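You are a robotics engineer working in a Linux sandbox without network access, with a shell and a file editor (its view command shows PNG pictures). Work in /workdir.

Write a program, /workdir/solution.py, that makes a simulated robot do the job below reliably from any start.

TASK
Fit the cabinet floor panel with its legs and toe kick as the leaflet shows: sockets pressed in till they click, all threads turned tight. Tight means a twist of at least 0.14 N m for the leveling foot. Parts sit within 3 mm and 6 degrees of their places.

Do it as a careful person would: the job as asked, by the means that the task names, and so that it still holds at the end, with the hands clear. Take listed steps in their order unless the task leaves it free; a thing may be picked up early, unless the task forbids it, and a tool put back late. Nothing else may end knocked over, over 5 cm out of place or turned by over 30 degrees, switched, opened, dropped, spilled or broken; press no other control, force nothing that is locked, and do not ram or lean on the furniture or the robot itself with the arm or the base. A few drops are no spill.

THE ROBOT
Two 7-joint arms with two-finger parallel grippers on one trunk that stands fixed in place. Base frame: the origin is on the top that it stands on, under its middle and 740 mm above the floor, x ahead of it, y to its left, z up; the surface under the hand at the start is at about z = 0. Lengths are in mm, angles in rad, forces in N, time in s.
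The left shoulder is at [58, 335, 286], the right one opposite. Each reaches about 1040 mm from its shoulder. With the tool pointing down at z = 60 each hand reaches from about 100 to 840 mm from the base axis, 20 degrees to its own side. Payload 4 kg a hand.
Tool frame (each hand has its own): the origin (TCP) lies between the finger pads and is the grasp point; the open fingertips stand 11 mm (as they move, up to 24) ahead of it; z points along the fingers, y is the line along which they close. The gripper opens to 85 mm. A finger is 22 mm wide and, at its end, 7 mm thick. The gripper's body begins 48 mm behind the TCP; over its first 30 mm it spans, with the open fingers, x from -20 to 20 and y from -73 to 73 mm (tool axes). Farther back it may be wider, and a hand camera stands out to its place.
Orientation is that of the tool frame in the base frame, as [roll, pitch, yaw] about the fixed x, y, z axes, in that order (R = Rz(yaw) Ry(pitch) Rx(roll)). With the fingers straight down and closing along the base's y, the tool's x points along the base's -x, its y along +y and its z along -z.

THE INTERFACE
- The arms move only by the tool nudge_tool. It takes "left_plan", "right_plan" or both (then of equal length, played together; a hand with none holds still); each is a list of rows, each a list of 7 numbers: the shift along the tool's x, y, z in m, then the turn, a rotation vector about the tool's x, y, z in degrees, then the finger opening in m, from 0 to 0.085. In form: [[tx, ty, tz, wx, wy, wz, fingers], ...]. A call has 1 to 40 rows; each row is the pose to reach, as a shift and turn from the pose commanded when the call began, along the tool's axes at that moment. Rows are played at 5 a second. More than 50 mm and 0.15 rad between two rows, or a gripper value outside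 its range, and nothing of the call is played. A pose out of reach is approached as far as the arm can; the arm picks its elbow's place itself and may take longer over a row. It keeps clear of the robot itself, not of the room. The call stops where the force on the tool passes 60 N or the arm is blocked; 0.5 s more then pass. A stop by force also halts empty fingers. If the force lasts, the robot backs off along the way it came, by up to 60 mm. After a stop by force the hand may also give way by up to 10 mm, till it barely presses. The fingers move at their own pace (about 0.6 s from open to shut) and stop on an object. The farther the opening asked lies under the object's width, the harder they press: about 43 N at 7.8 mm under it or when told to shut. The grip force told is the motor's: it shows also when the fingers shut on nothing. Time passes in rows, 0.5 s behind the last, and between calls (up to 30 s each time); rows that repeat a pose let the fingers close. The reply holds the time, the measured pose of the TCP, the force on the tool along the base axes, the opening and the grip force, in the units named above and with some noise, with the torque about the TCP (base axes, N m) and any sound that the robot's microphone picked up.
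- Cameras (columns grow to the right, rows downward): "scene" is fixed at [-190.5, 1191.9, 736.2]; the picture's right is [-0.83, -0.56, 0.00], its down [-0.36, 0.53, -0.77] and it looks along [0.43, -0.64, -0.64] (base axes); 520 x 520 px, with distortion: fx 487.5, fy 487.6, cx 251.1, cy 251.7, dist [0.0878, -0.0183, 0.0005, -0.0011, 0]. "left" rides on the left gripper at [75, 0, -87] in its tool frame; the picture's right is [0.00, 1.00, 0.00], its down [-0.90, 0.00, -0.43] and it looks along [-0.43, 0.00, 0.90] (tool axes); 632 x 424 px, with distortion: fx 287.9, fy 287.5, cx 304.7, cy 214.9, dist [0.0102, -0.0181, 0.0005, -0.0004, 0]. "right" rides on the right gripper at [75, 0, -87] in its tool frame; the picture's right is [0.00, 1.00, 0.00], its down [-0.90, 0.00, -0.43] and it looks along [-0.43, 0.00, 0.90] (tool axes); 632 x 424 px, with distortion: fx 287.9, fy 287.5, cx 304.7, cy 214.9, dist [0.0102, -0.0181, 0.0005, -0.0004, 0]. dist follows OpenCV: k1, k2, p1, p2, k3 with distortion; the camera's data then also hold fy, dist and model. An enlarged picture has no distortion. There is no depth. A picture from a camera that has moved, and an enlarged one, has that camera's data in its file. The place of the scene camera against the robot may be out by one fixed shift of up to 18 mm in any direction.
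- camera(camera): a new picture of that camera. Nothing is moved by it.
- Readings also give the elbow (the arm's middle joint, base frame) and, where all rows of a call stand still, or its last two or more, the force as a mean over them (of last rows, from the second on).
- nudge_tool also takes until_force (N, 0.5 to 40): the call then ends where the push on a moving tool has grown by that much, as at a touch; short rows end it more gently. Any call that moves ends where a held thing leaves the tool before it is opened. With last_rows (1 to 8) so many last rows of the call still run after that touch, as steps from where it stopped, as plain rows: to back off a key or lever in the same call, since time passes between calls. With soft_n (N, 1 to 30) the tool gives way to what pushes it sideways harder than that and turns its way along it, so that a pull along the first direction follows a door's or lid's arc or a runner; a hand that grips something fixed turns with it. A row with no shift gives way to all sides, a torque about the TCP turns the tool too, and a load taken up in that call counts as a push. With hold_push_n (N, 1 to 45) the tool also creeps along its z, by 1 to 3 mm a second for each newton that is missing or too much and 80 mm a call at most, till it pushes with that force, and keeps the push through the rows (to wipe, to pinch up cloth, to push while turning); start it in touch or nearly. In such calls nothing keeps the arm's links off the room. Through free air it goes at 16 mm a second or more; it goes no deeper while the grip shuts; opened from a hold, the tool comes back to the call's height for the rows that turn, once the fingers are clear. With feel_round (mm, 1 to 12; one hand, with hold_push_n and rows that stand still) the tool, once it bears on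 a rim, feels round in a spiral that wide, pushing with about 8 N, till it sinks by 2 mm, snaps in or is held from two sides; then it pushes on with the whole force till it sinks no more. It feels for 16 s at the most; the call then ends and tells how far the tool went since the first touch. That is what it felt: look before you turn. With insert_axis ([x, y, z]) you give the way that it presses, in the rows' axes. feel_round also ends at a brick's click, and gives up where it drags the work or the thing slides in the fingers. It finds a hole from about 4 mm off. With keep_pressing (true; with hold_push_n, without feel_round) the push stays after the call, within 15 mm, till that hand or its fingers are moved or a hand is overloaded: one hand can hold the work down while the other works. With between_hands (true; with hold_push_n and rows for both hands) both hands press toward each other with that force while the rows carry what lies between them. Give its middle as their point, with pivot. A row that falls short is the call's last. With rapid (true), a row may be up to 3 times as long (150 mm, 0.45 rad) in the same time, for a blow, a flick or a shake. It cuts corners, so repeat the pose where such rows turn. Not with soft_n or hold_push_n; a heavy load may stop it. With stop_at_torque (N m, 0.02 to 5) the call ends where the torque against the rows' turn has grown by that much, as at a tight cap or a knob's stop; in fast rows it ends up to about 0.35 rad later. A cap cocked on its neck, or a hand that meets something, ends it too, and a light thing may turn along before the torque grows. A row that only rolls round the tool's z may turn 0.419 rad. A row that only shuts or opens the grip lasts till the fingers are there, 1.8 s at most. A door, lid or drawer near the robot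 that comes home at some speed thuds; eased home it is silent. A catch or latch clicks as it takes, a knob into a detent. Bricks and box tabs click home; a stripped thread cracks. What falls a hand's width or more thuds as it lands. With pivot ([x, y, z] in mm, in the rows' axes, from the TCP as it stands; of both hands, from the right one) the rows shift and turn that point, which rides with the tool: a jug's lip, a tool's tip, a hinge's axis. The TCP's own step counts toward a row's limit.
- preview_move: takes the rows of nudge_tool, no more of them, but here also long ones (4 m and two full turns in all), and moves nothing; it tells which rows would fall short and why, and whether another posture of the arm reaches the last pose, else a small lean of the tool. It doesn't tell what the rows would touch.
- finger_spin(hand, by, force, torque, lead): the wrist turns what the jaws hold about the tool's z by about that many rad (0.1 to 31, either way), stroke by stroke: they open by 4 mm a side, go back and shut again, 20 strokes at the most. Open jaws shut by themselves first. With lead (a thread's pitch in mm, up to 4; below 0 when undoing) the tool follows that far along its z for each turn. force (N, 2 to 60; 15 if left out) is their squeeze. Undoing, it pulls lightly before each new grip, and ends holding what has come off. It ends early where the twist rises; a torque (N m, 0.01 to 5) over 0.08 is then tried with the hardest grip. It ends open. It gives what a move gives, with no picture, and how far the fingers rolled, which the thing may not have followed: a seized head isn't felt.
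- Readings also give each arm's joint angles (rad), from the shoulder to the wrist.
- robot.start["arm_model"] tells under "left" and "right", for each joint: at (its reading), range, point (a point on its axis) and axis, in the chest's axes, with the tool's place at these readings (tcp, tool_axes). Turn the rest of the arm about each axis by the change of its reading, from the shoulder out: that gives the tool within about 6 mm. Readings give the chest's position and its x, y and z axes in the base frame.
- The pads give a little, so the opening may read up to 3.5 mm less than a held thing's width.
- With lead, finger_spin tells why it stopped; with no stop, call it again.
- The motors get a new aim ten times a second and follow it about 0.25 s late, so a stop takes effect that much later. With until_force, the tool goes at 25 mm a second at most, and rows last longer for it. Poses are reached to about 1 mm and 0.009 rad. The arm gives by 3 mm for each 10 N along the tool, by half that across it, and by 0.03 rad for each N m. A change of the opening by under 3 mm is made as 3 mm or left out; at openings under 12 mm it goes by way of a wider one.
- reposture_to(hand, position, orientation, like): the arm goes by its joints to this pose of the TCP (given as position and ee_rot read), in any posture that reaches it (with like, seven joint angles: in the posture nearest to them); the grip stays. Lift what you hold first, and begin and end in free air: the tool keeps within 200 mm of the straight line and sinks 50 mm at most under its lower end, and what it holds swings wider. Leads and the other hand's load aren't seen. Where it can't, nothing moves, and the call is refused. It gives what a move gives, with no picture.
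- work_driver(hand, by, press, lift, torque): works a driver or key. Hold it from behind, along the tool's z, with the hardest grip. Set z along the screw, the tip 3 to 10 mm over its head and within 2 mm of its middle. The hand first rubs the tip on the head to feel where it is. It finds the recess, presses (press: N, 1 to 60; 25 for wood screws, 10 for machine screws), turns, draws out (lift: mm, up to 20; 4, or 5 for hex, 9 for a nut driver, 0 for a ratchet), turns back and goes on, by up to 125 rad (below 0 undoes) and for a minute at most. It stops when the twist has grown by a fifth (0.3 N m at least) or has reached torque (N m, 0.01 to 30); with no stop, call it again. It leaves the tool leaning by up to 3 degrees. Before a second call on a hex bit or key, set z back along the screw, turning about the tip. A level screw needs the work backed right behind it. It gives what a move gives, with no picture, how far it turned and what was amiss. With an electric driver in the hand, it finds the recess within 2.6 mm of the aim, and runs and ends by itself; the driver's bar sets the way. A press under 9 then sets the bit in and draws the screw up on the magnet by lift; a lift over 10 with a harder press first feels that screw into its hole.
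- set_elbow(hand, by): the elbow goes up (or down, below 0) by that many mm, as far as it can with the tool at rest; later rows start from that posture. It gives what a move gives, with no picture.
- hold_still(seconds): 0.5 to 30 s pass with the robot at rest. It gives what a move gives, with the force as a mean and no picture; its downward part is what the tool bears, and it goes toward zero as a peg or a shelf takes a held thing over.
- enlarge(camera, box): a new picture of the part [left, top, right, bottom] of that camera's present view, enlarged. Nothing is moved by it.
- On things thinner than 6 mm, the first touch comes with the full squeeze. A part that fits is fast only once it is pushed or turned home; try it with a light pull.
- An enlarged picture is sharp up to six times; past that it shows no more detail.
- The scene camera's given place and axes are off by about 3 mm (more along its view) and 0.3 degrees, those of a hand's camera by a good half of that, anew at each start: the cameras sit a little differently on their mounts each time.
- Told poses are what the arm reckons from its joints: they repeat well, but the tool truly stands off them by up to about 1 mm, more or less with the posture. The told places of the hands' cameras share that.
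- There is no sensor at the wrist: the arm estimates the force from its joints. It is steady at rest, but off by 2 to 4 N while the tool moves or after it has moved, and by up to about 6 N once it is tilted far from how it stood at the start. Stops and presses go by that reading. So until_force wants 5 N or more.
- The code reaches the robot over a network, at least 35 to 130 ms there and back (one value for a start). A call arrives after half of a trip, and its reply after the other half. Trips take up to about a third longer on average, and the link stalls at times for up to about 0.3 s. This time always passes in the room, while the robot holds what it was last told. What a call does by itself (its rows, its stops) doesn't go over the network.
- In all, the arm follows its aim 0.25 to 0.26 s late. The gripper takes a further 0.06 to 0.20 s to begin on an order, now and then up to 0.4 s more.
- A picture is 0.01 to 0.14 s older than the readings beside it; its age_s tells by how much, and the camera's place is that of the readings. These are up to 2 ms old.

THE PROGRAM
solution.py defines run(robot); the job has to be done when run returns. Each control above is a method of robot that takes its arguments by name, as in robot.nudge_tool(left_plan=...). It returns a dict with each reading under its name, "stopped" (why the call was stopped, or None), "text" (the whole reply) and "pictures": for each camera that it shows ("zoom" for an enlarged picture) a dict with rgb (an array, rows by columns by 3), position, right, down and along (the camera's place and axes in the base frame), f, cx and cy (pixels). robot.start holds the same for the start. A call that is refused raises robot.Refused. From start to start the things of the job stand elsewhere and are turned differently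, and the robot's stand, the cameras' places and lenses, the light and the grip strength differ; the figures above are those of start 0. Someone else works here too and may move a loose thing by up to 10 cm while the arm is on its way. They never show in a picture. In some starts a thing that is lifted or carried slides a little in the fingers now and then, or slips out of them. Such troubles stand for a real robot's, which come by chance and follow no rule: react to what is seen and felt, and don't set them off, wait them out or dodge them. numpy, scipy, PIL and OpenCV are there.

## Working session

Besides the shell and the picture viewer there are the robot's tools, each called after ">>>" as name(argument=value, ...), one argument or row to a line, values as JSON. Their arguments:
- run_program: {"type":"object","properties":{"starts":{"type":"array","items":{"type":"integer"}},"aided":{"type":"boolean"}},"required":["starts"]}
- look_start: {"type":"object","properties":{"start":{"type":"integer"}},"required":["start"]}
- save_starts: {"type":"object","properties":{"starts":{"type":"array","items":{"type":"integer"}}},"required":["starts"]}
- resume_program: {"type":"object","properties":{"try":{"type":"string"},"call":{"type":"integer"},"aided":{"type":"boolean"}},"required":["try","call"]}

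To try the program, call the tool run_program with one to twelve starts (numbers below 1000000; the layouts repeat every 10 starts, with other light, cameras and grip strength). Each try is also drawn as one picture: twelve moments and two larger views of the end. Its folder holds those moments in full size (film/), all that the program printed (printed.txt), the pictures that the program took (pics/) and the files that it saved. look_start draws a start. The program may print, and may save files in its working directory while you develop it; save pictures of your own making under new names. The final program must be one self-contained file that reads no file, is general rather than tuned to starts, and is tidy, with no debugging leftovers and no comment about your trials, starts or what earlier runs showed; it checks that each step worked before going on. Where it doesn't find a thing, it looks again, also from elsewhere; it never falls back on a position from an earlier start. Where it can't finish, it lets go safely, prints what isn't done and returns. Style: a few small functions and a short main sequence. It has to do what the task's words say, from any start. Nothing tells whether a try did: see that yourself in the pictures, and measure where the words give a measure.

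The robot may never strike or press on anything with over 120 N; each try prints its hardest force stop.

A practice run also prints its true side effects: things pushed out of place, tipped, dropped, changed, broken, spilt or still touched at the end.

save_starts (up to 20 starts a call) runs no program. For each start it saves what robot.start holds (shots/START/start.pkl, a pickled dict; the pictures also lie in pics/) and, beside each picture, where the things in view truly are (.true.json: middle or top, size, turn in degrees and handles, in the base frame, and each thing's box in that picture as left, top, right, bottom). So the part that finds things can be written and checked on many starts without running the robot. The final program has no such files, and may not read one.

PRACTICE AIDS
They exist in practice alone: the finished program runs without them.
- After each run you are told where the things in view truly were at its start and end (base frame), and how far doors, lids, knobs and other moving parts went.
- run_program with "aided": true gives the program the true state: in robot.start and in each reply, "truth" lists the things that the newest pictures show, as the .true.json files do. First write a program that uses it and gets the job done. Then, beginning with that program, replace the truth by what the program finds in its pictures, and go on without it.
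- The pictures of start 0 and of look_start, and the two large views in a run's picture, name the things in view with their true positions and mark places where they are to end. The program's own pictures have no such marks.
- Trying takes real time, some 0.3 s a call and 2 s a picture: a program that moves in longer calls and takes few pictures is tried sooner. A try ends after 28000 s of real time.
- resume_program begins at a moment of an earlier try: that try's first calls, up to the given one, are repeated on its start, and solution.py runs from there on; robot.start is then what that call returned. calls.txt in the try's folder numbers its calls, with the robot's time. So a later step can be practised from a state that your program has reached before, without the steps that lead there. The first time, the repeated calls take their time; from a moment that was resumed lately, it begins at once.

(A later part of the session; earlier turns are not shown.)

```bash
cd /workdir/dev; cat p1_arm.py p2_parts.py
```

```text
"""Fits a cabinet floor panel with its sockets, legs, toe kick and leveling feet.

Lengths are in mm and angles in degrees, in the robot's base frame, unless a name says otherwise.
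"""
from contextlib import suppress
from dataclasses import dataclass, field, replace
from itertools import product

import cv2
import numpy as np
from numpy.linalg import norm
from scipy import ndimage
from scipy.optimize import least_squares, linear_sum_assignment
from scipy.spatial.transform import Rotation

UP = np.array([0.0, 0.0, 1.0])


class Retry(Exception):
    """A step did not work out; the job goes on from a fresh look."""


class GiveUp(Exception):
    """The job cannot be finished."""


def turn(yaw):
    return Rotation.from_euler("z", yaw, degrees=True)


def down(yaw, lean=0.0):
    """Fingers down, closing level; a positive lean tips the wrist away from the camera."""
    return Rotation.from_euler("ZY", np.stack(np.broadcast_arrays(yaw, 180.0 + lean), -1), degrees=True)


def bearing(vector):
    return np.degrees(np.arctan2(vector[1], vector[0]))


def at_height(point, z):
    return np.array([point[0], point[1], z], float)


# ---------------------------------------------------------------- the arms

SHOULDER = np.array([60.0, 330.0, 286.0])
UPPER_ARM, FOREARM, WRIST = 421.0, 314.5, 309.5
SPAN = (256.0, 724.0)  # usable distance from shoulder to wrist
PINCH = 12.0  # parts are held this far ahead of the TCP
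FLIP = Rotation.from_euler("z", np.pi)


class Hand:
    """One arm with its gripper and camera."""

    def __init__(self, robot, name):
        self.robot, self.name = robot, name
        self.side = 1 if name == "left" else -1
        self.shoulder = SHOULDER * [1, self.side, 1]
        self.signs = np.array([-self.side, 1, self.side, 1, self.side, 1, self.side])
        self.opening = 85.0
        self.load = None  # what is held, as balls (x, y, z, radius) in the tool frame
        self.taken_with = None  # the grasp with which that was picked up
        self.camera_shift = np.zeros(3)  # the camera's mounting error in the tool frame
        self.measured = False  # whether that error has been measured
        self.refused = []  # the footprints of poses to which the arm found no way
        self.parked = False
        self.clicked = False
        self.read(robot.start)

    def read(self, reply, may_stop=False):
        self.p = np.array(reply[f"{self.name}_position"], float)
        self.R = Rotation.from_euler("xyz", reply[f"{self.name}_ee_rot"])
        self.q = np.array(reply[f"{self.name}_joint angles"], float)
        self.gap = reply[f"{self.name}_finger_gap"]
        self.push = reply[f"{self.name}_wrist_force"][2]
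        self.stopped = reply.get("stopped") is not None
        self.clicked |= "snap" in reply.get("text", "")
        if "left the tool" in reply.get("text", "") and self.load is not None:
            self.load = None
            raise Retry("a part slipped out of the fingers")
        if self.stopped and not may_stop:
            raise Retry(f"the {self.name} arm was stopped on its way")

    def play(self, shifts, turns, may_stop=False, **options):
        rows = [[*map(float, s / 1000), *map(float, t), self.opening / 1000] for s, t in zip(shifts, turns)]
        self.parked = False
        self.read(self.robot.nudge_tool(**{f"{self.name}_plan": rows}, **options), may_stop)

    def move(self, p=None, R=None, opening=None, step=40.0, **options):
        """Goes in a straight line, by `step` a row."""
        shift = np.zeros(3) if p is None else self.R.inv().apply(p - self.p)
        spin = np.zeros(3) if R is None else (self.R.inv() * R).as_rotvec(degrees=True)
        self.opening = self.opening if opening is None else float(np.clip(opening, 0, 85))
        rows = int(np.clip(np.ceil(max(norm(shift) / step, norm(spin) / 8)), 1, 40))
        share = np.arange(1, rows + 1)[:, None] / rows
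        self.play(share * shift, share * spin, **options)

    def press(self, force, rows, **options):
        """Pushes straight down on the spot."""
        still = np.zeros((rows, 3))
        self.play(still, still, may_stop=True, hold_push_n=force, insert_axis=self.R.inv().apply(-UP).tolist(), **options)

    def jump(self, p, R, splits=2):
        """Goes by the joints, into the elbow-up posture; in two halves where that is refused. Tells if it got there."""
        self.parked, goal = False, self.joints(p, R)
        try:
            self.read(self.robot.reposture_to(hand=self.name, position=p.tolist(), like=goal.tolist(),
                                              orientation=R.as_euler("xyz").tolist()))
            return True
        except self.robot.Refused:
            return splits and self.jump(*self.poses((self.q + goal) / 2), splits - 1) and self.jump(p, R, splits - 1)

    def wrist(self, p, R):
        return p - WRIST * R.apply(UP) - self.shoulder

    def footprint(self, p, R):
        """Where the TCP and the wrist are, seen from above."""
        return np.concatenate([p[..., :2], self.wrist(p, R)[..., :2]], -1)

    def joints(self, p, R):
        """Elbow-up joint angles (rad) for one pose or many."""
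        w = self.wrist(p, R)
        span = norm(w, axis=-1)
        swing = np.arctan2(w[..., 1], w[..., 0])
        bend = np.arccos(np.clip((span ** 2 - UPPER_ARM ** 2 - FOREARM ** 2) / (2 * UPPER_ARM * FOREARM), -1, 1))
        lift = np.arccos(w[..., 2] / span) - np.arctan2(FOREARM * np.sin(bend), UPPER_ARM + FOREARM * np.cos(bend))
        m = (Rotation.from_euler("ZY", np.stack([swing, lift + bend], -1)).inv() * R * FLIP).as_matrix()
        wrist = (np.arctan2(m[..., 1, 2], m[..., 0, 2]), np.arccos(np.clip(m[..., 2, 2], -1, 1)),
                 np.arctan2(m[..., 2, 1], -m[..., 2, 0]))
        return np.stack([swing, lift, 0 * lift, bend, *wrist], -1) * self.signs

    def poses(self, q):
        """The tool's pose for one set of joint angles or many."""
        q = q * self.signs
        upper = Rotation.from_euler("ZY", q[..., 0:2])
        fore = upper * Rotation.from_euler("ZY", q[..., 2:4])
        tool = fore * Rotation.from_euler("ZYZ", q[..., 4:7]) * FLIP
        return self.shoulder + UPPER_ARM * upper.apply(UP) + FOREARM * fore.apply(UP) + WRIST * tool.apply(UP), tool

    def strain(self, p, R):
        """How awkward poses are for this arm; infinite out of reach."""
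        w, q = self.wrist(p, R), np.abs(self.joints(p, R))
        span = norm(w, axis=-1)
        fine = ((SPAN[0] < span) & (span < SPAN[1]) & (norm(w[..., :2], axis=-1) > 160) & (q[..., 0] < 2.4)
                & (q[..., 4] < 1.6) & (0.2 < q[..., 5]) & (q[..., 5] < 1.95) & (q[..., 6] < 2.7))
        refusals = sum(norm(self.footprint(p, R) - other, axis=-1) < 90 for other in self.refused)
        cost = q[..., 6] ** 2 + 3 * q[..., 4] ** 2 + np.maximum(0, span - 560) / 25 + 400 * refusals
        return np.where(fine, cost, np.inf)

    def raised(self, p, R, level):
        """The point over p at that level or more, drawn toward the shoulder where it is too far."""
        p = at_height(p, max(p[2], level))
        w = self.wrist(p, R)
        reach = np.sqrt(SPAN[1] ** 2 - w[2] ** 2)
        return p - at_height(w, 0) * max(0, 1 - reach / norm(w[:2]))

    def hull(self, opening):
        """The hand as balls (x, y, z, radius) in the tool frame."""
        fingers = [(x, side * y, z, r) for side in (-1, 1) for x, y, z, r in (
            (-7, opening / 2 + 3, 13, 5), (7, opening / 2 + 3, 13, 5), (0, opening / 2 + 2, 0, 10),
            (0, opening / 2 + 7, -22, 14), (0, 50, -56, 22))]
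        body = [(0, 0, -75, 36), (0, 0, -125, 45), (0, 0, -185, 50), (0, 0, -250, 50), (0, 0, -310, 50)]
        return np.array(fingers + body + [(80, 0, -98, 28), (55, 0, -170, 35)], float)


def clearance(balls, p, R, columns):
    """For each pose, the least distance from the tool's balls to upright columns (x, y, radius, top)."""
    centres = np.reshape(p, (-1, 1, 3)) + balls[:, :3] @ R.as_matrix().reshape(-1, 3, 3).transpose(0, 2, 1)
    columns = columns[norm(columns[:, None, :2] - np.reshape(p, (-1, 3))[:, :2], axis=-1).min(1) < 400]
    beside = norm(centres[:, :, None, :2] - columns[:, :2], axis=-1) - columns[:, 2]
    above = centres[:, :, None, 2] - columns[:, 3]
    distance = np.hypot(np.maximum(beside, 0), np.maximum(above, 0)).min(2, initial=400)
    return (np.minimum(distance, centres[:, :, 2] + 20) - balls[:, 3]).min(1)


# ---------------------------------------------------------------- the parts

def rod(radius, bottom, top):
    """Points on both rims of an upright cylinder."""
    angles = np.linspace(0, 2 * np.pi, 32, endpoint=False)
    return np.array([(radius * np.cos(a), radius * np.sin(a), z) for z in (bottom, top) for a in angles])


def block(low, high):
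    return np.array(list(product(*zip(low, high))), float)


@dataclass(eq=False)
class Shape:
    """How a thing looks: its colour and its convex pieces, with the origin in the middle of its underside."""
    name: str
    colour: str
    pieces: list
    balls: np.ndarray = None  # its bulk when it is carried, as (x, y, z, radius)
    bore: np.ndarray = None  # the rim of a deep hole in its top


class Kind(Shape):
    """A round part."""

    def __init__(self, name, colour, steps, grip, waist, rim, seat, rests, wobble, bore=None):
        balls = np.array([(0, 0, (bottom + top) / 2, radius) for radius, bottom, top in steps])
        super().__init__(name, colour, [rod(*step) for step in steps], balls, bore)
        self.steps = steps  # (radius, bottom, top) of each cylinder
        self.hold, self.width = grip  # the height at which it is gripped, and its width there
        self.waist, self.girth = waist  # the same when it has fallen over
        self.rim, self.seat = rim, seat  # the height of its bottom on the rim of its place, and in it
        self.rests, self.wobble = rests, wobble  # the tilts at which it rests, and from how far off it finds them


SOCKET = Kind("socket", "black", [(17.5, 0, 12), (28, 12, 18), (19.3, 18, 41)], grip=(31, 38.5), waist=(15, 56),
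              rim=19, seat=8, rests=(0, 109, 180), wobble=22, bore=rod(13, 41, 41))
LEG = Kind("leg", "grey", [(12.7, 0, 24), (15.7, 24, 73), (9.7, 73, 93)], grip=(63, 32), waist=(56, 32),
           rim=49, seat=25, rests=(0, 90), wobble=12)
FOOT = Kind("foot", "black", [(16, 0, 20), (25, 20, 32)], grip=(25, 50), waist=(25, 50),
            rim=118, seat=113, rests=(0, 66, 180), wobble=22)
KINDS = (SOCKET, LEG, FOOT)
FOOT_TRAVEL, FOOT_TOP, PITCH = 14.0, 131.5, 3.5

# The panel's y runs from its front to its back; the first two holes are the front ones.
PANEL_TOP, PANEL_HALF, LABEL = 19.0, np.array([150.0, 120]), np.array([0.0, -62, 0])
HOLES = np.array([[-105.0, -66, 0], [105, -66, 0], [-105, 76, 0], [105, 76, 0]])
HOLE = Shape("hole", "shade", [rod(17.7, 0, 0)])

# The toe kick's y runs along the board, its x toward the clips.
KICK_THICKNESS, KICK_TOP, KICK_HOLD, KICK_IN_STAND = 12.0, 92.0, 72.0, 3.0
KICK_RIM = 62.0  # how far over its place the clips meet the legs' tops
KICK_TIPPED = 36  # the tilt at which it leans on its clips
KICK_EDGE = np.linspace([0, -145, 0], [0, 145, 0], 15)
STAND_POSTS = block((-15, -75, 0), (15, 75, 0))
CLIPS = np.array([[38.0, -105, 0], [38, 105, 0]])
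CLIP_ARCS = [rod(2.3, 34, 48) + clip + turn(a).apply([-18.7, 0, 0]) for clip in CLIPS for a in range(-135, 136, 15)]
KICK = Shape("toe kick", "slate", [block((-6, -150, 0), (6, 150, KICK_TOP))]
             + [np.vstack(pair) for pair in zip(CLIP_ARCS, CLIP_ARCS[1:]) if norm(pair[0][0] - pair[1][0]) < 10],
             np.insert(np.vstack([KICK_EDGE + 8 * UP, CLIPS + 50 * UP]), 3, 10, axis=1))


@dataclass(eq=False)
class Placed:
    """Where a thing stands, how it is turned and, if it has fallen over, how far it is tilted."""
    p: np.ndarray
    yaw: float = 0.0
    kind: Shape = None
    tilt: float = 0.0

    def point(self, local):
        if self.tilt:
            tip = Rotation.from_euler("y", self.tilt, degrees=True)
            body = tip.apply(np.vstack(self.kind.pieces))
            local = tip.apply(local) - [(body[:, 0].min() + body[:, 0].max()) / 2, 0, body[:, 2].min()]
        return self.p + turn(self.yaw).apply(local)


def columns(points, radius, top):
    points = np.reshape(points, (-1, 3))
    return np.column_stack([points[:, :2], np.broadcast_to(radius, len(points)), np.broadcast_to(top, len(points))])


ROBOT_COLUMNS = np.array([[60.0, 330, 48, 700], [60, -330, 48, 700], [0, 0, 62, 700]])


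@dataclass
class Job:
    """What is known of the work top."""
    hands: list
    holes: np.ndarray = None  # where each hole was last seen
    kick: Placed = None
    stand: Placed = None  # where the kick stood at first
    loose: list = field(default_factory=list)
    homes: list = field(default_factory=list)  # where the parts stood at first
    leaflets: np.ndarray = None  # as columns
    stacks: list = field(default_factory=lambda: [0] * 4)  # how many parts each hole has
    tight: set = field(default_factory=set)
    kick_fitted: bool = False
    begun: bool = False  # from then on, parts may have fallen

    @property
    def panel(self):
        seen, plan = ((points - points.mean(0)) @ [1, 1j, 0] for points in (self.holes, HOLES))
        yaw = np.angle(np.vdot(plan, seen), deg=True)
        return Placed(self.holes.mean(0) - turn(yaw).apply(HOLES.mean(0)), yaw)

    def wanted(self, kind):
        return sum(n <= KINDS.index(kind) for n in self.stacks)

    def missing(self):
        return [kind for kind in KINDS if sum(part.kind is kind for part in self.loose) < self.wanted(kind)]

    def open_holes(self, kind):
        return [i for i, n in enumerate(self.stacks) if n == KINDS.index(kind)]

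    def station(self, hole, p):
        """What shows on top at a hole that lies at p."""
        if not self.stacks[hole]:
            return Placed(at_height(p, PANEL_TOP), kind=HOLE)
        kind = KINDS[self.stacks[hole] - 1]
        return Placed(at_height(p, kind.seat - FOOT_TRAVEL * (hole in self.tight)), kind=kind)

    def ground(self, p):
        """The point under p on the panel or the work top."""
        panel = self.panel
        on_panel = all(abs(turn(-panel.yaw).apply(p - panel.p)[:2]) < PANEL_HALF)
        return at_height(p, PANEL_TOP * on_panel)

    def kick_place(self):
        return Placed(self.panel.point([0, HOLES[0, 1] - CLIPS[0, 0], PANEL_TOP]), self.panel.yaw + 90, KICK)

    def obstacles(self, *leave_out):
        """All that stands up, as columns; things and hole numbers can be left out."""
        parts = [part for part in self.loose if part not in leave_out]
        parts += [Placed(at_height(self.holes[i], kind.seat), kind=kind)
                  for i, n in enumerate(self.stacks) if i not in leave_out for kind in KINDS[:n]]
        found = [self.leaflets]
        found += [columns(part.point([0, 0, (bottom + top) / 2]), radius, part.point(piece)[:, 2].max())
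                  for part in parts for (radius, bottom, top), piece in zip(part.kind.steps, part.kind.pieces)]
        if self.kick is not None and self.kick not in leave_out:
            for local, radius in ((KICK_EDGE + KICK_TOP * UP, 8), (KICK_EDGE + 45 * UP, 8), (CLIPS + 50 * UP, 21)):
                found.append(columns(self.kick.point(local), radius, self.kick.point(local)[:, 2]))
        return np.vstack(found)

    def surroundings(self, p, *leave_out):
        """What a hand at p has to keep clear of."""
        corners = np.array([[-1, -1, 0], [1, -1, 0], [1, 1, 0], [-1, 1, 0]]) * [*(PANEL_HALF - 10), 0]
        edge = self.panel.point(np.linspace(corners, np.roll(corners, 1, 0), 16).reshape(-1, 3))
        panel = [columns(edge, 10, PANEL_TOP)] * int(p[2] <= KICK_IN_STAND + 1)
        stand = [columns(self.stand.point(STAND_POSTS), 11, 28)] if self.stand else []
        return np.vstack([self.obstacles(*leave_out), ROBOT_COLUMNS, *panel, *stand])
```

```bash
cd /workdir/dev; cat p3_see.py
```

```text
# ---------------------------------------------------------------- seeing

def ramp(values, low, high):
    return np.clip((values - low) / (high - low), 0, 1)


def colour_maps(rgb):
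    """For each colour of the job, how well every pixel fits it; all is measured against the wooden top."""
    colour = np.log(cv2.GaussianBlur(rgb.astype(np.float32), (0, 0), 0.7) + 4)
    warmth = colour[..., 0] - colour[..., 2]
    wood = (0.33 < warmth) & (warmth < 0.85) & (colour[..., 1] > np.median(colour[..., 1]))
    red, light, blue = np.moveaxis(colour - np.median(colour[wood], axis=0), -1, 0)
    cool, green = blue - red, light - red
    neutral = ramp(green, 0.5, 0.35) * ramp(cool, 0.95, 0.75)
    dull = ramp(1.5 * cool - light, 0.4, 1.1)
    return {"black": dull * ramp(light, -0.25, -0.6) * ramp(cool, 1.2, 0.9) + ramp(light, -1.4, -2.2),
            "grey": ramp(cool, 0.15, 0.4) * ramp(light, -1.0, -0.55) * ramp(light, 0.35, 0.18) * neutral,
            "slate": dull * ramp(light, 0.0, -0.25) * ramp(green, 0.8, 0.6),
            "blue": ramp(cool, 0.6, 1.0) * ramp(light, -0.9, -0.6) * ramp(green - cool, -0.1, -0.3),
            "paper": ramp(abs(cool), 0.08, 0.2) * ramp(cool, 1.3, 1.0),
            "shade": -2 * light}


class Picture:
    """What a hand's camera sees now."""

    def __init__(self, hand):
        data = hand.robot.camera(camera=hand.name)["pictures"][hand.name]
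        lens = np.array([[data["f"], 0, data["cx"]], [0, data["fy"], data["cy"]], [0, 0, 1]])
        self.focus, self.matrix = data["f"], lens @ np.array([data["right"], data["down"], data["along"]])
        self.origin = data["position"] + hand.R.apply(hand.camera_shift)
        self.maps = colour_maps(cv2.undistort(data["rgb"], lens, np.array(data["dist"])))
        hidden = np.zeros(data["rgb"].shape[:2], np.uint8)
        hidden[-35:] = 1
        inner, tip = hand.gap / 2, 26 - hand.gap ** 2 / 550
        finger = np.vstack([block((-12, inner, tip), (12, inner + 12, tip)), block((-22, inner, -48), (22, 90, -48))])
        for side in (-1, 1):
            outline = self.pixels(hand.p + hand.R.apply(finger * [1, side, 1]))
            cv2.fillConvexPoly(hidden, cv2.convexHull(np.int32(outline)), 1)
        self.clear = np.float32(ndimage.binary_erosion(hidden == 0, iterations=6))
        self.R = hand.R

    def pixels(self, points):
        rays = (points - self.origin) @ self.matrix.T
        return rays[..., :2] / np.maximum(rays[..., 2:], 1)

    def point(self, pixel, z):
        """What the pixel shows at height z."""
        ray = np.linalg.solve(self.matrix, [*pixel, 1])
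        return self.origin + ray * (z - self.origin[2]) / ray[2]

    def slant(self, point):
        return norm((point - self.origin)[:2]) / (self.origin - point)[2]

    def shows(self, point):
        column, row = np.int32(self.pixels(point))
        return 0 <= row < self.clear.shape[0] and 0 <= column < self.clear.shape[1] and self.clear[row, column]


def silhouette(picture, thing, border):
    """How the thing would look in the picture, and the corner of that patch."""
    outlines = [(picture.pixels(thing.point(piece)), 1.0) for piece in thing.kind.pieces]
    if thing.kind.bore is not None and thing.tilt < 50:
        outlines.append((picture.pixels(thing.point(thing.kind.bore)), 1.8))
    extent = np.clip(np.vstack([outline for outline, _ in outlines]), -50, np.add(picture.clear.shape[::-1], 50))
    corner = np.floor(extent.min(0)) - border
    width, height = np.int32(extent.max(0) + border + 1 - corner)
    patch = np.zeros((4 * height, 4 * width), np.float32)
    for outline, shade in outlines:
        cv2.fillConvexPoly(patch, cv2.convexHull(np.int32(4 * (outline - corner) + 2)), shade)
    return cv2.resize(patch, (width, height), interpolation=cv2.INTER_AREA), corner


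def slopes(image, blur):
    return np.dstack(np.gradient(cv2.GaussianBlur(image, (0, 0), blur)))


def summit(values):
    """The place of the highest value, to a fraction of a step."""
    top = np.array(np.unravel_index(values.argmax(), values.shape))
    near = np.abs(np.indices(values.shape).T - top).max(-1).T < 5
    return np.array(ndimage.center_of_mass(near * (np.maximum(values - 0.85 * values.max(), 0) + 1e-9)))


def locate(picture, thing, reach):
    """Slides a thing's outline over the picture, by up to `reach`; gives the fit (0 to 1) and the thing's place."""
    middle = thing.point(np.vstack(thing.kind.pieces)).mean(0)
    scale = picture.focus / norm(middle - picture.origin)
    blur, margin = max(1.0, 1.1 * scale), int(reach * scale) + 3
    patch, corner = silhouette(picture, thing, int(3 * blur + 1))
    size = np.add(patch.shape[::-1], 2 * margin)
    image, clear = (cv2.getRectSubPix(whole, size, corner - margin + (size - 1) / 2)
                    for whole in (picture.maps[thing.kind.colour], picture.clear))
    outline, edges = slopes(patch, blur), slopes(image, blur) * clear[..., None]
    fits = cv2.matchTemplate(edges, outline, cv2.TM_CCORR)
    best = summit(fits)
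    under = tuple(slice(start, start + length) for start, length in zip(np.int32(best + 0.5), patch.shape))
    wanted = (outline ** 2).sum(-1)
    wanted = max((wanted * clear[under]).sum(), (0.4 if thing.kind is KICK else 0.9) * wanted.sum(), 1e-6)
    found = (edges[under] ** 2)[cv2.GaussianBlur(patch, (0, 0), blur) > 0.03].sum()
    moved = picture.point(picture.pixels(middle) + best[::-1] - margin, middle[2]) - middle
    return fits.max() / np.sqrt(wanted * (found + 0.1 * wanted)), replace(thing, p=thing.p + moved)


def best(results):
    return max(results, key=lambda result: result[0], default=(0, None))


def confirm(pictures, thing, reach):
    """Locates a thing in the nearest pictures that show it; the fit counts only as far as they agree."""
    views = sorted((view for view in pictures if view.shows(thing.p)), key=lambda view: view.slant(thing.p))
    views = views[:1] + [view for view in views[1:3] if view.slant(thing.p) < 0.75]
    if not views:
        return 0, thing
    for reach in (reach, 2):
        found = sorted((locate(view, thing, reach) for view in views), key=lambda result: -result[0])[:2]
        thing = replace(thing, p=np.mean([seen.p for _, seen in found], axis=0))
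    return np.mean([fit for fit, _ in found]), thing


def refine(pictures, thing, reach):
    """As confirm, and finds the yaw too where the thing shows one."""
    fit, thing = confirm(pictures, thing, reach)
    for step in (8, 4, 2, 1, 0.5) if thing.kind is KICK or thing.tilt % 180 else ():
        turned = [confirm(pictures, replace(thing, yaw=thing.yaw + by), reach) for by in (-step, step)]
        fit, thing = best([(fit, thing)] + turned)
    return fit, thing


CELL = 4.0
GROUND = np.stack(np.meshgrid(np.arange(-60, 740, CELL), np.arange(-1100, 1100, CELL), 0, indexing="ij"), -1)[:, :, 0]
STEEP_ROWS = 280  # the part of a picture that looks nearly straight down
CLOSE_FIT, GOOD_FIT, NEAR_FIT, SURE_FIT = 0.38, 0.45, 0.55, 0.62


def from_above(pictures, colour, heights):
    """Per picture and height, that colour's map laid over the ground, masked where it does not show."""
    layers = []
    for picture, z in product(pictures, heights):
        image = np.where(picture.clear, np.minimum(picture.maps[colour], 1), np.nan)[:STEEP_ROWS]
        where = np.float32(picture.pixels(GROUND + z * UP))
        layers.append(cv2.remap(image, where, None, cv2.INTER_NEAREST, borderValue=np.nan))
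    return np.ma.masked_invalid(layers)


def spots(plan, length, width, count, yaws=(0,), slack=12, least=0.15):
    """The places and yaws at which a patch of that size stands out most from what is around it."""
    half = int((length / 2 + 30) / CELL)
    x, y = np.mgrid[-half:half + 1, -half:half + 1] * CELL
    contrasts = []
    for yaw in yaws:
        offset = (x + 1j * y) * np.exp(-1j * np.radians(yaw))
        outside = np.maximum(abs(offset.real) - length / 2, abs(offset.imag) - width / 2)
        patch, ring = (-24 < outside) & (outside <= 0), (slack < outside) & (outside < slack + 16)
        contrasts.append(cv2.filter2D(plan, -1, patch / patch.sum() - ring / ring.sum(),
                                      borderType=cv2.BORDER_REPLICATE))
    contrast = np.max(contrasts, axis=0)
    peaks = np.argwhere((contrast == ndimage.maximum_filter(contrast, int(max(width, 36) / CELL))) & (contrast > least))
    peaks = sorted(map(tuple, peaks), key=lambda peak: -contrast[peak])[:count]
    return [(GROUND[peak], yaws[np.argmax([layer[peak] for layer in contrasts])]) for peak in peaks]


def fit_panel(job, pictures, guess, reach):
    """Fits the hole pattern; gives how many holes agree, where they are, and the camera's error."""
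    seen = []
    for picture, hole in product(pictures, range(4)):
        station = job.station(hole, guess.point(HOLES[hole]))
        if picture.shows(station.p):
            fit, found = locate(picture, station, reach)
            seen += [(hole, picture, found.p)] * int(fit > GOOD_FIT)

    def misses(x):
        holes, errors = Placed(at_height(x, 0), x[2]).point(HOLES), [x[3:] / 20]
        for hole, picture, p in seen:
            shift, ray = picture.R.apply(x[3:]), p - picture.origin
            errors.append(at_height(p + shift - ray * shift[2] / ray[2], 0) - holes[hole])
        return np.concatenate(errors)

    x = least_squares(misses, [*guess.p[:2], guess.yaw, 0, 0, 0], loss="soft_l1").x
    agreeing = {hole for (hole, _, _), miss in zip(seen, misses(x).reshape(-1, 3)[1:]) if norm(miss) < 4}
    return len(agreeing), Placed(at_height(x, 0), x[2]).point(HOLES), x[3:]


def find_panel(job, pictures):
    guesses = [] if job.holes is None else [job.panel]
    plan = from_above(pictures, "blue", [PANEL_TOP]).mean(0).filled(0)
    for (p, yaw), flip in product(spots(plan, 130, 30, 8, range(0, 180, 5)), (0, 180)):
        guesses.append(Placed(p - turn(yaw + flip).apply(LABEL), yaw + flip))
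    count, holes, _ = best([(0, None, None)] + [fit_panel(job, pictures, guess, 18) for guess in guesses])
    return holes if count >= 3 else None


def find_leaflets(job, pictures):
    """The leaflets that stand behind the work and lean away from it, as columns."""
    plan = from_above(pictures, "paper", [3]).min(0).filled(0.5)
    depths, widths = (grid.ravel() for grid in np.mgrid[-91:97:20, -205:206:20.5])
    found = [columns(p + turn(yaw - 90).apply(np.column_stack([depths, widths, 0 * depths])), 7,
                     np.minimum(190 + 1.8 * depths, 265))
             for p, yaw in spots(plan, 420, 193, 8, range(81, 100, 3), slack=0, least=0.32)
             if p[0] > job.panel.p[0] + 100]
    return np.vstack(found) if found else None


def find_kick(pictures, fallen):
    guesses = []
    for tilt, bottom, heights, width in [(0, KICK_IN_STAND, [25, 55, 85], 12)] + [(KICK_TIPPED, 0, [38], 55)] * fallen:
        plan = from_above(pictures, "slate", heights).min(0).filled(0)
        guesses += [Placed(p + bottom * UP, yaw + side, KICK, tilt)
                    for p, yaw in spots(plan, 300, width, 3, range(0, 180, 5)) for side in (-90, 90)]
    fit, kick = best(refine(pictures, guess, 20) for guess in guesses)
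    return kick if fit > GOOD_FIT else None


def recognise(pictures, kinds, p, fallen, propped=()):
    """The part that fits best at p. A fallen one has to fit clearly better, and one propped at an odd tilt more so."""
    def rank(pose):
        fit, part = pose
        return 0.03 * bool(part.tilt) + 0.02 * (part.tilt not in part.kind.rests) - fit

    poses = [confirm(pictures, Placed(p, yaw, kind, tilt), 25) for kind in kinds
             for tilt in ({*kind.rests, *propped} if fallen else [0]) for yaw in range(0, 360 if tilt % 180 else 1, 20)]
    return min((refine(pictures, part, 5) for _, part in sorted(poses, key=rank)[:3 + len(propped)]), key=rank)


def guess_parts(job, pictures):
    """All that looks like a missing part, best fit first; one that was dropped may also sit in its place."""
    taken, guesses = np.vstack([job.obstacles(), ROBOT_COLUMNS]), []
    for colour, heights, size in (("black", [15, 28], 40), ("grey", [25, 50, 80], 20)):
        kinds = [kind for kind in job.missing() if kind.colour == colour]
        for p, _ in spots(from_above(pictures, colour, heights).mean(0).filled(0), size, size, 40 * bool(kinds)):
            if (norm(taken[:, :2] - p[:2], axis=1) - taken[:, 2]).min() > 3:
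                guesses.append(recognise(pictures, kinds, job.ground(p), job.begun))
    guesses += [confirm(pictures, Placed(at_height(job.holes[i], kind.seat), kind=kind), 5)
                for kind in job.missing() for i in job.open_holes(kind) if job.begun]
    return sorted((guess for guess in guesses if guess[0] > GOOD_FIT), key=lambda guess: -guess[0])
```

```bash
cd /workdir/dev; cat p4_plan.py
```

```text
# ---------------------------------------------------------------- planning

YAWS = np.arange(-180.0, 180.0, 15.0)
LEANS = (0, -8, 8, -16, 16, -24, 24, -33)
RIGHTING_LEANS = range(-40, 71, 10)
STROKES = ((0, 80), (-8, 55), (8, 50), (-16, 45), (16, 40))  # lean and half the angle of a screwing stroke
SPARE = 16.0  # how much wider than a part the fingers open
TIPS_OPENING, TIPS_AHEAD, TIP_HALF_WIDTH = 26.0, 23.3, 11.0


@dataclass
class Grasp:
    """The pose in which a hand holds a thing of some width at one place."""
    cost: float
    hand: Hand
    p: np.ndarray
    R: Rotation
    lean: float
    width: float


def cheapest(ways):
    return min(ways, key=lambda way: way[0])


def view_for_picking(p, R):
    return p - 160 * R.apply(UP)


def view_for_placing(p, R, lean):
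    """Over p, so that the camera sees the place past what is held."""
    toward_camera = np.cross(R.apply([0, 1, 0]), -UP)
    return p + 120 * UP - (2 * lean + 12) * toward_camera


def crowding(room):
    return np.where(room > 3, np.maximum(0, 35 - room) ** 2 / 20, np.inf)


def pinch_point(thing, lean):
    """Where a thing is gripped, and its width there."""
    kind = thing.kind
    if kind is KICK:
        return thing.point(KICK_HOLD * UP), KICK_THICKNESS + 0.7 * thing.tilt
    if thing.tilt:
        waist = thing.point([0, 0, kind.waist])
        return at_height(waist, max(waist[2], thing.p[2] + 18)), kind.girth
    # A leaning finger's corner reaches lower, so it takes a socket higher up, clear of the flange.
    return thing.p + (kind.hold + 0.11 * abs(lean) * (kind is SOCKET)) * UP, kind.width


def grasp_costs(hand, pinch, width, lean, yaws, obstacles, placing=False):
    """For each yaw, how hard it is on the arm and how little room it leaves the hand."""
    R = down(yaws, lean)
    p = pinch - PINCH * R.apply(UP)
    view = view_for_placing(p, R, lean) if placing else view_for_picking(p, R)
    cost = np.maximum(hand.strain(p, R), hand.strain(view, R)) + 0.4 * abs(lean) + 1.5 * hand.parked
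    if np.isfinite(cost).any():
        cost += crowding(np.minimum(*(clearance(hand.hull(width + SPARE), at, R, obstacles) for at in (p, view))))
    return cost


def best_grasp(hand, pinch, width, lean, yaws, costs):
    R = down(yaws[costs.argmin()], lean)
    return Grasp(costs.min(), hand, pinch - PINCH * R.apply(UP), R, lean, width)


def grasps(job, thing, leans, yaws, obstacles, placing=False):
    """For each hand and lean, the best grasp of a thing."""
    ways = [(hand, *pinch_point(thing, lean), lean, yaws) for hand in job.hands for lean in leans]
    return [best_grasp(*way, grasp_costs(*way, obstacles, placing)) for way in ways]


def takes(job, thing, leans, yaws, offset=0):
    return grasps(job, replace(thing, p=thing.p + offset), leans, yaws, job.surroundings(thing.p, thing))


def puts(job, thing, yaws, *leave_out):
    """The grasps to fit a thing with; only a measured camera may guide that."""
    found = grasps(job, thing, LEANS, yaws, job.surroundings(thing.p, *leave_out), placing=True)
    return [put if put.hand.measured else replace(put, cost=np.inf) for put in found]


def best_pair(takes, puts):
    return cheapest((take.cost + put.cost, take, put) for take, put in zip(takes, puts))


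def plan_part(job, kind):
    """The part and hole to do next, with both grasps; the hole is None if the part must be set down anew first."""
    parts, holes = [part for part in job.loose if part.kind is kind], job.open_holes(kind)
    if not parts:
        raise GiveUp(f"a {kind.name} is nowhere to be seen")
    for part in parts:
        if part.tilt:
            return plan_regrip(job, part)
    ways_in = [puts(job, Placed(at_height(job.holes[i], kind.seat), kind=kind), YAWS, i) for i in holes]
    pairs = [[best_pair(way_out, way_in) for way_in in ways_in]
             for way_out in (takes(job, part, LEANS, YAWS) for part in parts)]
    costs = np.minimum([[pair[0] for pair in row] for row in pairs], 1e3)
    # A part that lies on the panel is in the way, so it goes first.
    a, b = min(zip(*linear_sum_assignment(costs)), key=lambda ab: (parts[ab[0]].p[2] < 1, costs[ab]))
    if costs[a, b] < 1e3:
        return parts[a], holes[b], *pairs[a][b][1:]
    return plan_regrip(job, parts[a])


def rests(job, part, tilt):
    """For each hand and lean, the best grasp to set a part down with at that tilt, on any free spot.

    A standing part is best near the panel's middle; a lying one where a hand can swing far enough to right it.
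    """
    taken, middle = np.vstack([job.surroundings(np.zeros(3), part), columns(job.holes, 10, 0)]), job.panel.p
    found = [[] for _ in product(job.hands, RIGHTING_LEANS)]
    for spot in map(job.ground, np.linspace(middle, job.homes, 6)[1:].reshape(-1, 3).tolist() + [middle]):
        if (norm(taken[:, :2] - spot[:2], axis=1) - taken[:, 2]).min() < 45:
            continue
        pinch = spot + max(18, part.kind.waist * (not tilt)) * UP
        ways = [(hand, pinch, part.kind.girth, lean, YAWS) for hand in job.hands for lean in RIGHTING_LEANS]
        costs = np.array([grasp_costs(*way, job.surroundings(spot, part)) for way in ways])
        blocked = np.isinf(costs).reshape(len(job.hands), -1, len(YAWS)).sum(1).min(0)
        drawback = 15 * ndimage.uniform_filter1d(1.0 * blocked, 3, mode="wrap") if tilt else norm(spot - middle) / 20
        for options, way, cost in zip(found, ways, costs):
            options.append(best_grasp(*way, cost + drawback))
    return [min(options, key=lambda rest: rest.cost) for options in found if options]


def regrips(job, part):
    """All ways to take a part up and set it down again, with the cost of what would still be to do."""
    standing, lying = rests(job, part, 0), rests(job, part, 90) if part.tilt else []
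    for sign in (1, -1):
        yaws = np.array([part.yaw + 90 - 90 * sign]) if part.tilt % 180 else YAWS
        for take, outcome in product(takes(job, part, RIGHTING_LEANS, yaws), part.kind.rests):
            for rest in lying if outcome else standing:
                miss = abs(abs((sign * part.tilt + rest.lean - take.lean + 180) % 360 - 180) - outcome)
                if take.hand is rest.hand and miss < part.kind.wobble:
                    yield take.cost + rest.cost + 2 * miss + 300 * round(outcome / 90), take, rest
    # Where a part is hemmed in, a grasp off its middle still serves to move it to a free spot.
    long = part.kind is LEG
    yaws = part.yaw + np.add.outer(range(0, 360, 180 if long else 90), [0, -15, 15]).ravel()
    for offset in product((0, -20, 12) if long else (0, -6, 6), (0, -5, 5), (0, 11)):
        for take, rest in zip(takes(job, part, RIGHTING_LEANS, yaws, turn(part.yaw).apply(offset)), lying):
            yield take.cost + rest.cost + 1000 + 10 * norm(offset) + abs(take.lean) * offset[2], take, rest


def plan_regrip(job, part):
    """As plan_part, for a part that has to be righted or brought nearer."""
    cost, take, rest = cheapest([(np.inf, None, None), *regrips(job, part)])
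    if np.isinf(cost):
        raise GiveUp(f"a {part.kind.name} is out of reach")
    return part, None, take, rest


def plan_kick(job):
    if job.kick is None:
        raise GiveUp("the toe kick is nowhere to be seen")
    place = job.kick_place()
    cost, take, put = cheapest(best_pair(takes(job, job.kick, LEANS, np.array([job.kick.yaw + flip])),
                                         puts(job, place, np.array([place.yaw + flip]), job.kick))
                               for flip in (-90, 90))
    if np.isinf(cost):
        raise GiveUp("the toe kick is out of reach")
    return take, put


def fingertips(lean):
    """The point in the tool frame with which the fingertips bear on a level face."""
    return np.array([TIP_HALF_WIDTH * np.sign(lean), 0, TIPS_AHEAD])


def plan_strokes(job, hole):
    """The pose at the start of a screwing stroke on a tight foot, and the stroke's angle."""
    top, ways = at_height(job.holes[hole], FOOT_TOP), []
    obstacles = job.surroundings(top, hole)
    for hand, (lean, half) in product([hand for hand in job.hands if hand.measured], STROKES):
        R = down(bearing(top - hand.shoulder) + 180 + np.linspace(half, -half, 9), lean)
        p = top - R.apply(fingertips(lean))
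        cost = np.maximum(hand.strain(p, R), hand.strain(p + 60 * UP, R)).max() + abs(lean) + 5 * hand.parked
        cost += crowding(clearance(hand.hull(TIPS_OPENING), p, R, obstacles).min() + 10)
        ways.append((cost, Grasp(cost, hand, p[0], R[0], lean, TIPS_OPENING), 2 * half))
    cost, start, angle = cheapest(ways)
    if np.isinf(cost):
        raise GiveUp("a foot cannot be turned where it is")
    return start, angle


# ---------------------------------------------------------------- getting about

def go_round(job, hand, p, R):
    """Takes the hand to a pose in free air, as low as clears all on the way."""
    obstacles = columns(hand.p, 400, 270) if job.leaflets is None else job.obstacles()
    balls = hand.hull(85) if hand.load is None else np.vstack([hand.hull(85), hand.load])
    for level in (170, 200, 240, 280, 320, 360, 400):
        start, end = hand.raised(hand.p, hand.R, level), hand.raised(p, R, level)
        arc = np.linspace(hand.q + hand.joints(start, hand.R) - hand.joints(hand.p, hand.R), hand.joints(end, R), 40)
        if clearance(balls, *hand.poses(arc), obstacles).min() > 25:
            break
    if norm(start - hand.p) > 5:
        hand.move(start)
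    if not hand.jump(end, R):
        hand.refused.append(hand.footprint(end, R))
        raise Retry(f"the {hand.name} arm found no way")
    if norm(p - end) > 5:
        hand.move(p, R)


def park(job, hands):
    for hand in hands:
        if not hand.parked:
            go_round(job, hand, np.array([130.0, 740 * hand.side, 380]), down(-100 * hand.side))
            hand.parked = True


def travel(job, hand, p, R):
    park(job, [other for other in job.hands if other is not hand])
    go_round(job, hand, p, R)


def look_from(job, hand, p, R):
    travel(job, hand, p, R)
    return Picture(hand)


def sweep(job, x, sideways):
    """Pictures from above along the whole work top, each hand taking its own side."""
    pictures = []
    for hand, y in product(job.hands, (105, 345, 585, 825)):
        R = down(-90 * hand.side if sideways else 180)
        pictures.append(look_from(job, hand, hand.raised(np.array([x, y * hand.side, 0.0]), R, 400), R))
    return pictures


def look_round(job, hands, point):
    """Close pictures of a point from two opposite sides; none if no hand can get over it."""
    obstacles, ways = job.obstacles(), [(1e3, None, None, [])]
    level = obstacles[norm(obstacles[:, :2] - point[:2], axis=1) < 150, 3].max(initial=180) + 60
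    for hand, aside in product(hands, product((0, -60, 60), (0, -60, 60), [0])):
        p = hand.raised(point + aside, down(0), level)
        ps, Rs = np.array([p, p]), down(bearing(p - hand.shoulder) + np.array([90, -90]))
        room, off = clearance(hand.hull(85), ps, Rs, ROBOT_COLUMNS).min(), norm((p - point)[:2])
        ways += [(hand.strain(ps, Rs).max() + crowding(room - 10) + off / 3, hand, p, Rs)] * int(off < 170)
    _, hand, p, Rs = cheapest(ways)
    return [look_from(job, hand, p, R) for R in Rs]


def measure(job, hand):
    """Looks at the panel from two opposite sides, which gives its place and the camera's error."""
    pictures = look_round(job, [hand], job.panel.p)
    if pictures:
        count, holes, error = fit_panel(job, pictures, job.panel, 12)
        if count < 3:
            raise Retry("the panel is not where it was seen")
        job.holes, hand.camera_shift, hand.measured = holes, hand.camera_shift + error, True


def examine(job, guess):
    """Tells from near what a doubtful thing is and how it lies."""
    kinds = [kind for kind in job.missing() if kind.colour == guess.kind.colour]
    propped = (70, 110) if guess.kind is LEG else (20, 45, 90, 135, 160)
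    return recognise(look_round(job, job.hands, guess.p), kinds, guess.p, job.begun, propped)


def find_parts(job, pictures):
    """Keeps the parts that are still where they were, and searches for the rest."""
    job.loose = [part for fit, part in (refine(pictures, part, 6) for part in job.loose) if fit > SURE_FIT]
    for fit, part in guess_parts(job, pictures):
        if part.kind in job.missing() and all(norm((part.p - other.p)[:2]) > 28 for other in job.loose):
            if job.begun or fit < SURE_FIT:
                fit, part = examine(job, part)
            job.loose += [part] * int(fit > NEAR_FIT)


def survey(job):
    """Finds all that the job still needs; while something is missing, looks from elsewhere."""
    pictures = []
    for x, sideways in ((330, True), (480, False), (260, False)):
        pictures += sweep(job, x, sideways)
        found = update_panel(job, pictures)
        if found:
            job.kick = job.kick if job.kick_fitted else find_kick(pictures, job.begun)
            find_parts(job, pictures)
            if job.kick is not None and not job.missing():
                break
    if not found:
        raise GiveUp("the panel and its leaflet are nowhere to be seen")
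    for hand in sorted(job.hands, key=lambda hand: -norm(hand.shoulder - job.panel.p)):
        if not hand.measured:
            measure(job, hand)


def update_panel(job, pictures):
    """Finds the panel and the leaflets; a panel that has moved has to be measured anew."""
    holes = find_panel(job, pictures)
    if holes is None:
        return False
    if job.holes is None or abs(holes - job.holes).max() > 6:
        job.holes = holes
        for hand in job.hands:
            hand.measured = False
    if job.leaflets is None:
        job.leaflets = find_leaflets(job, pictures)
    return job.leaflets is not None
```

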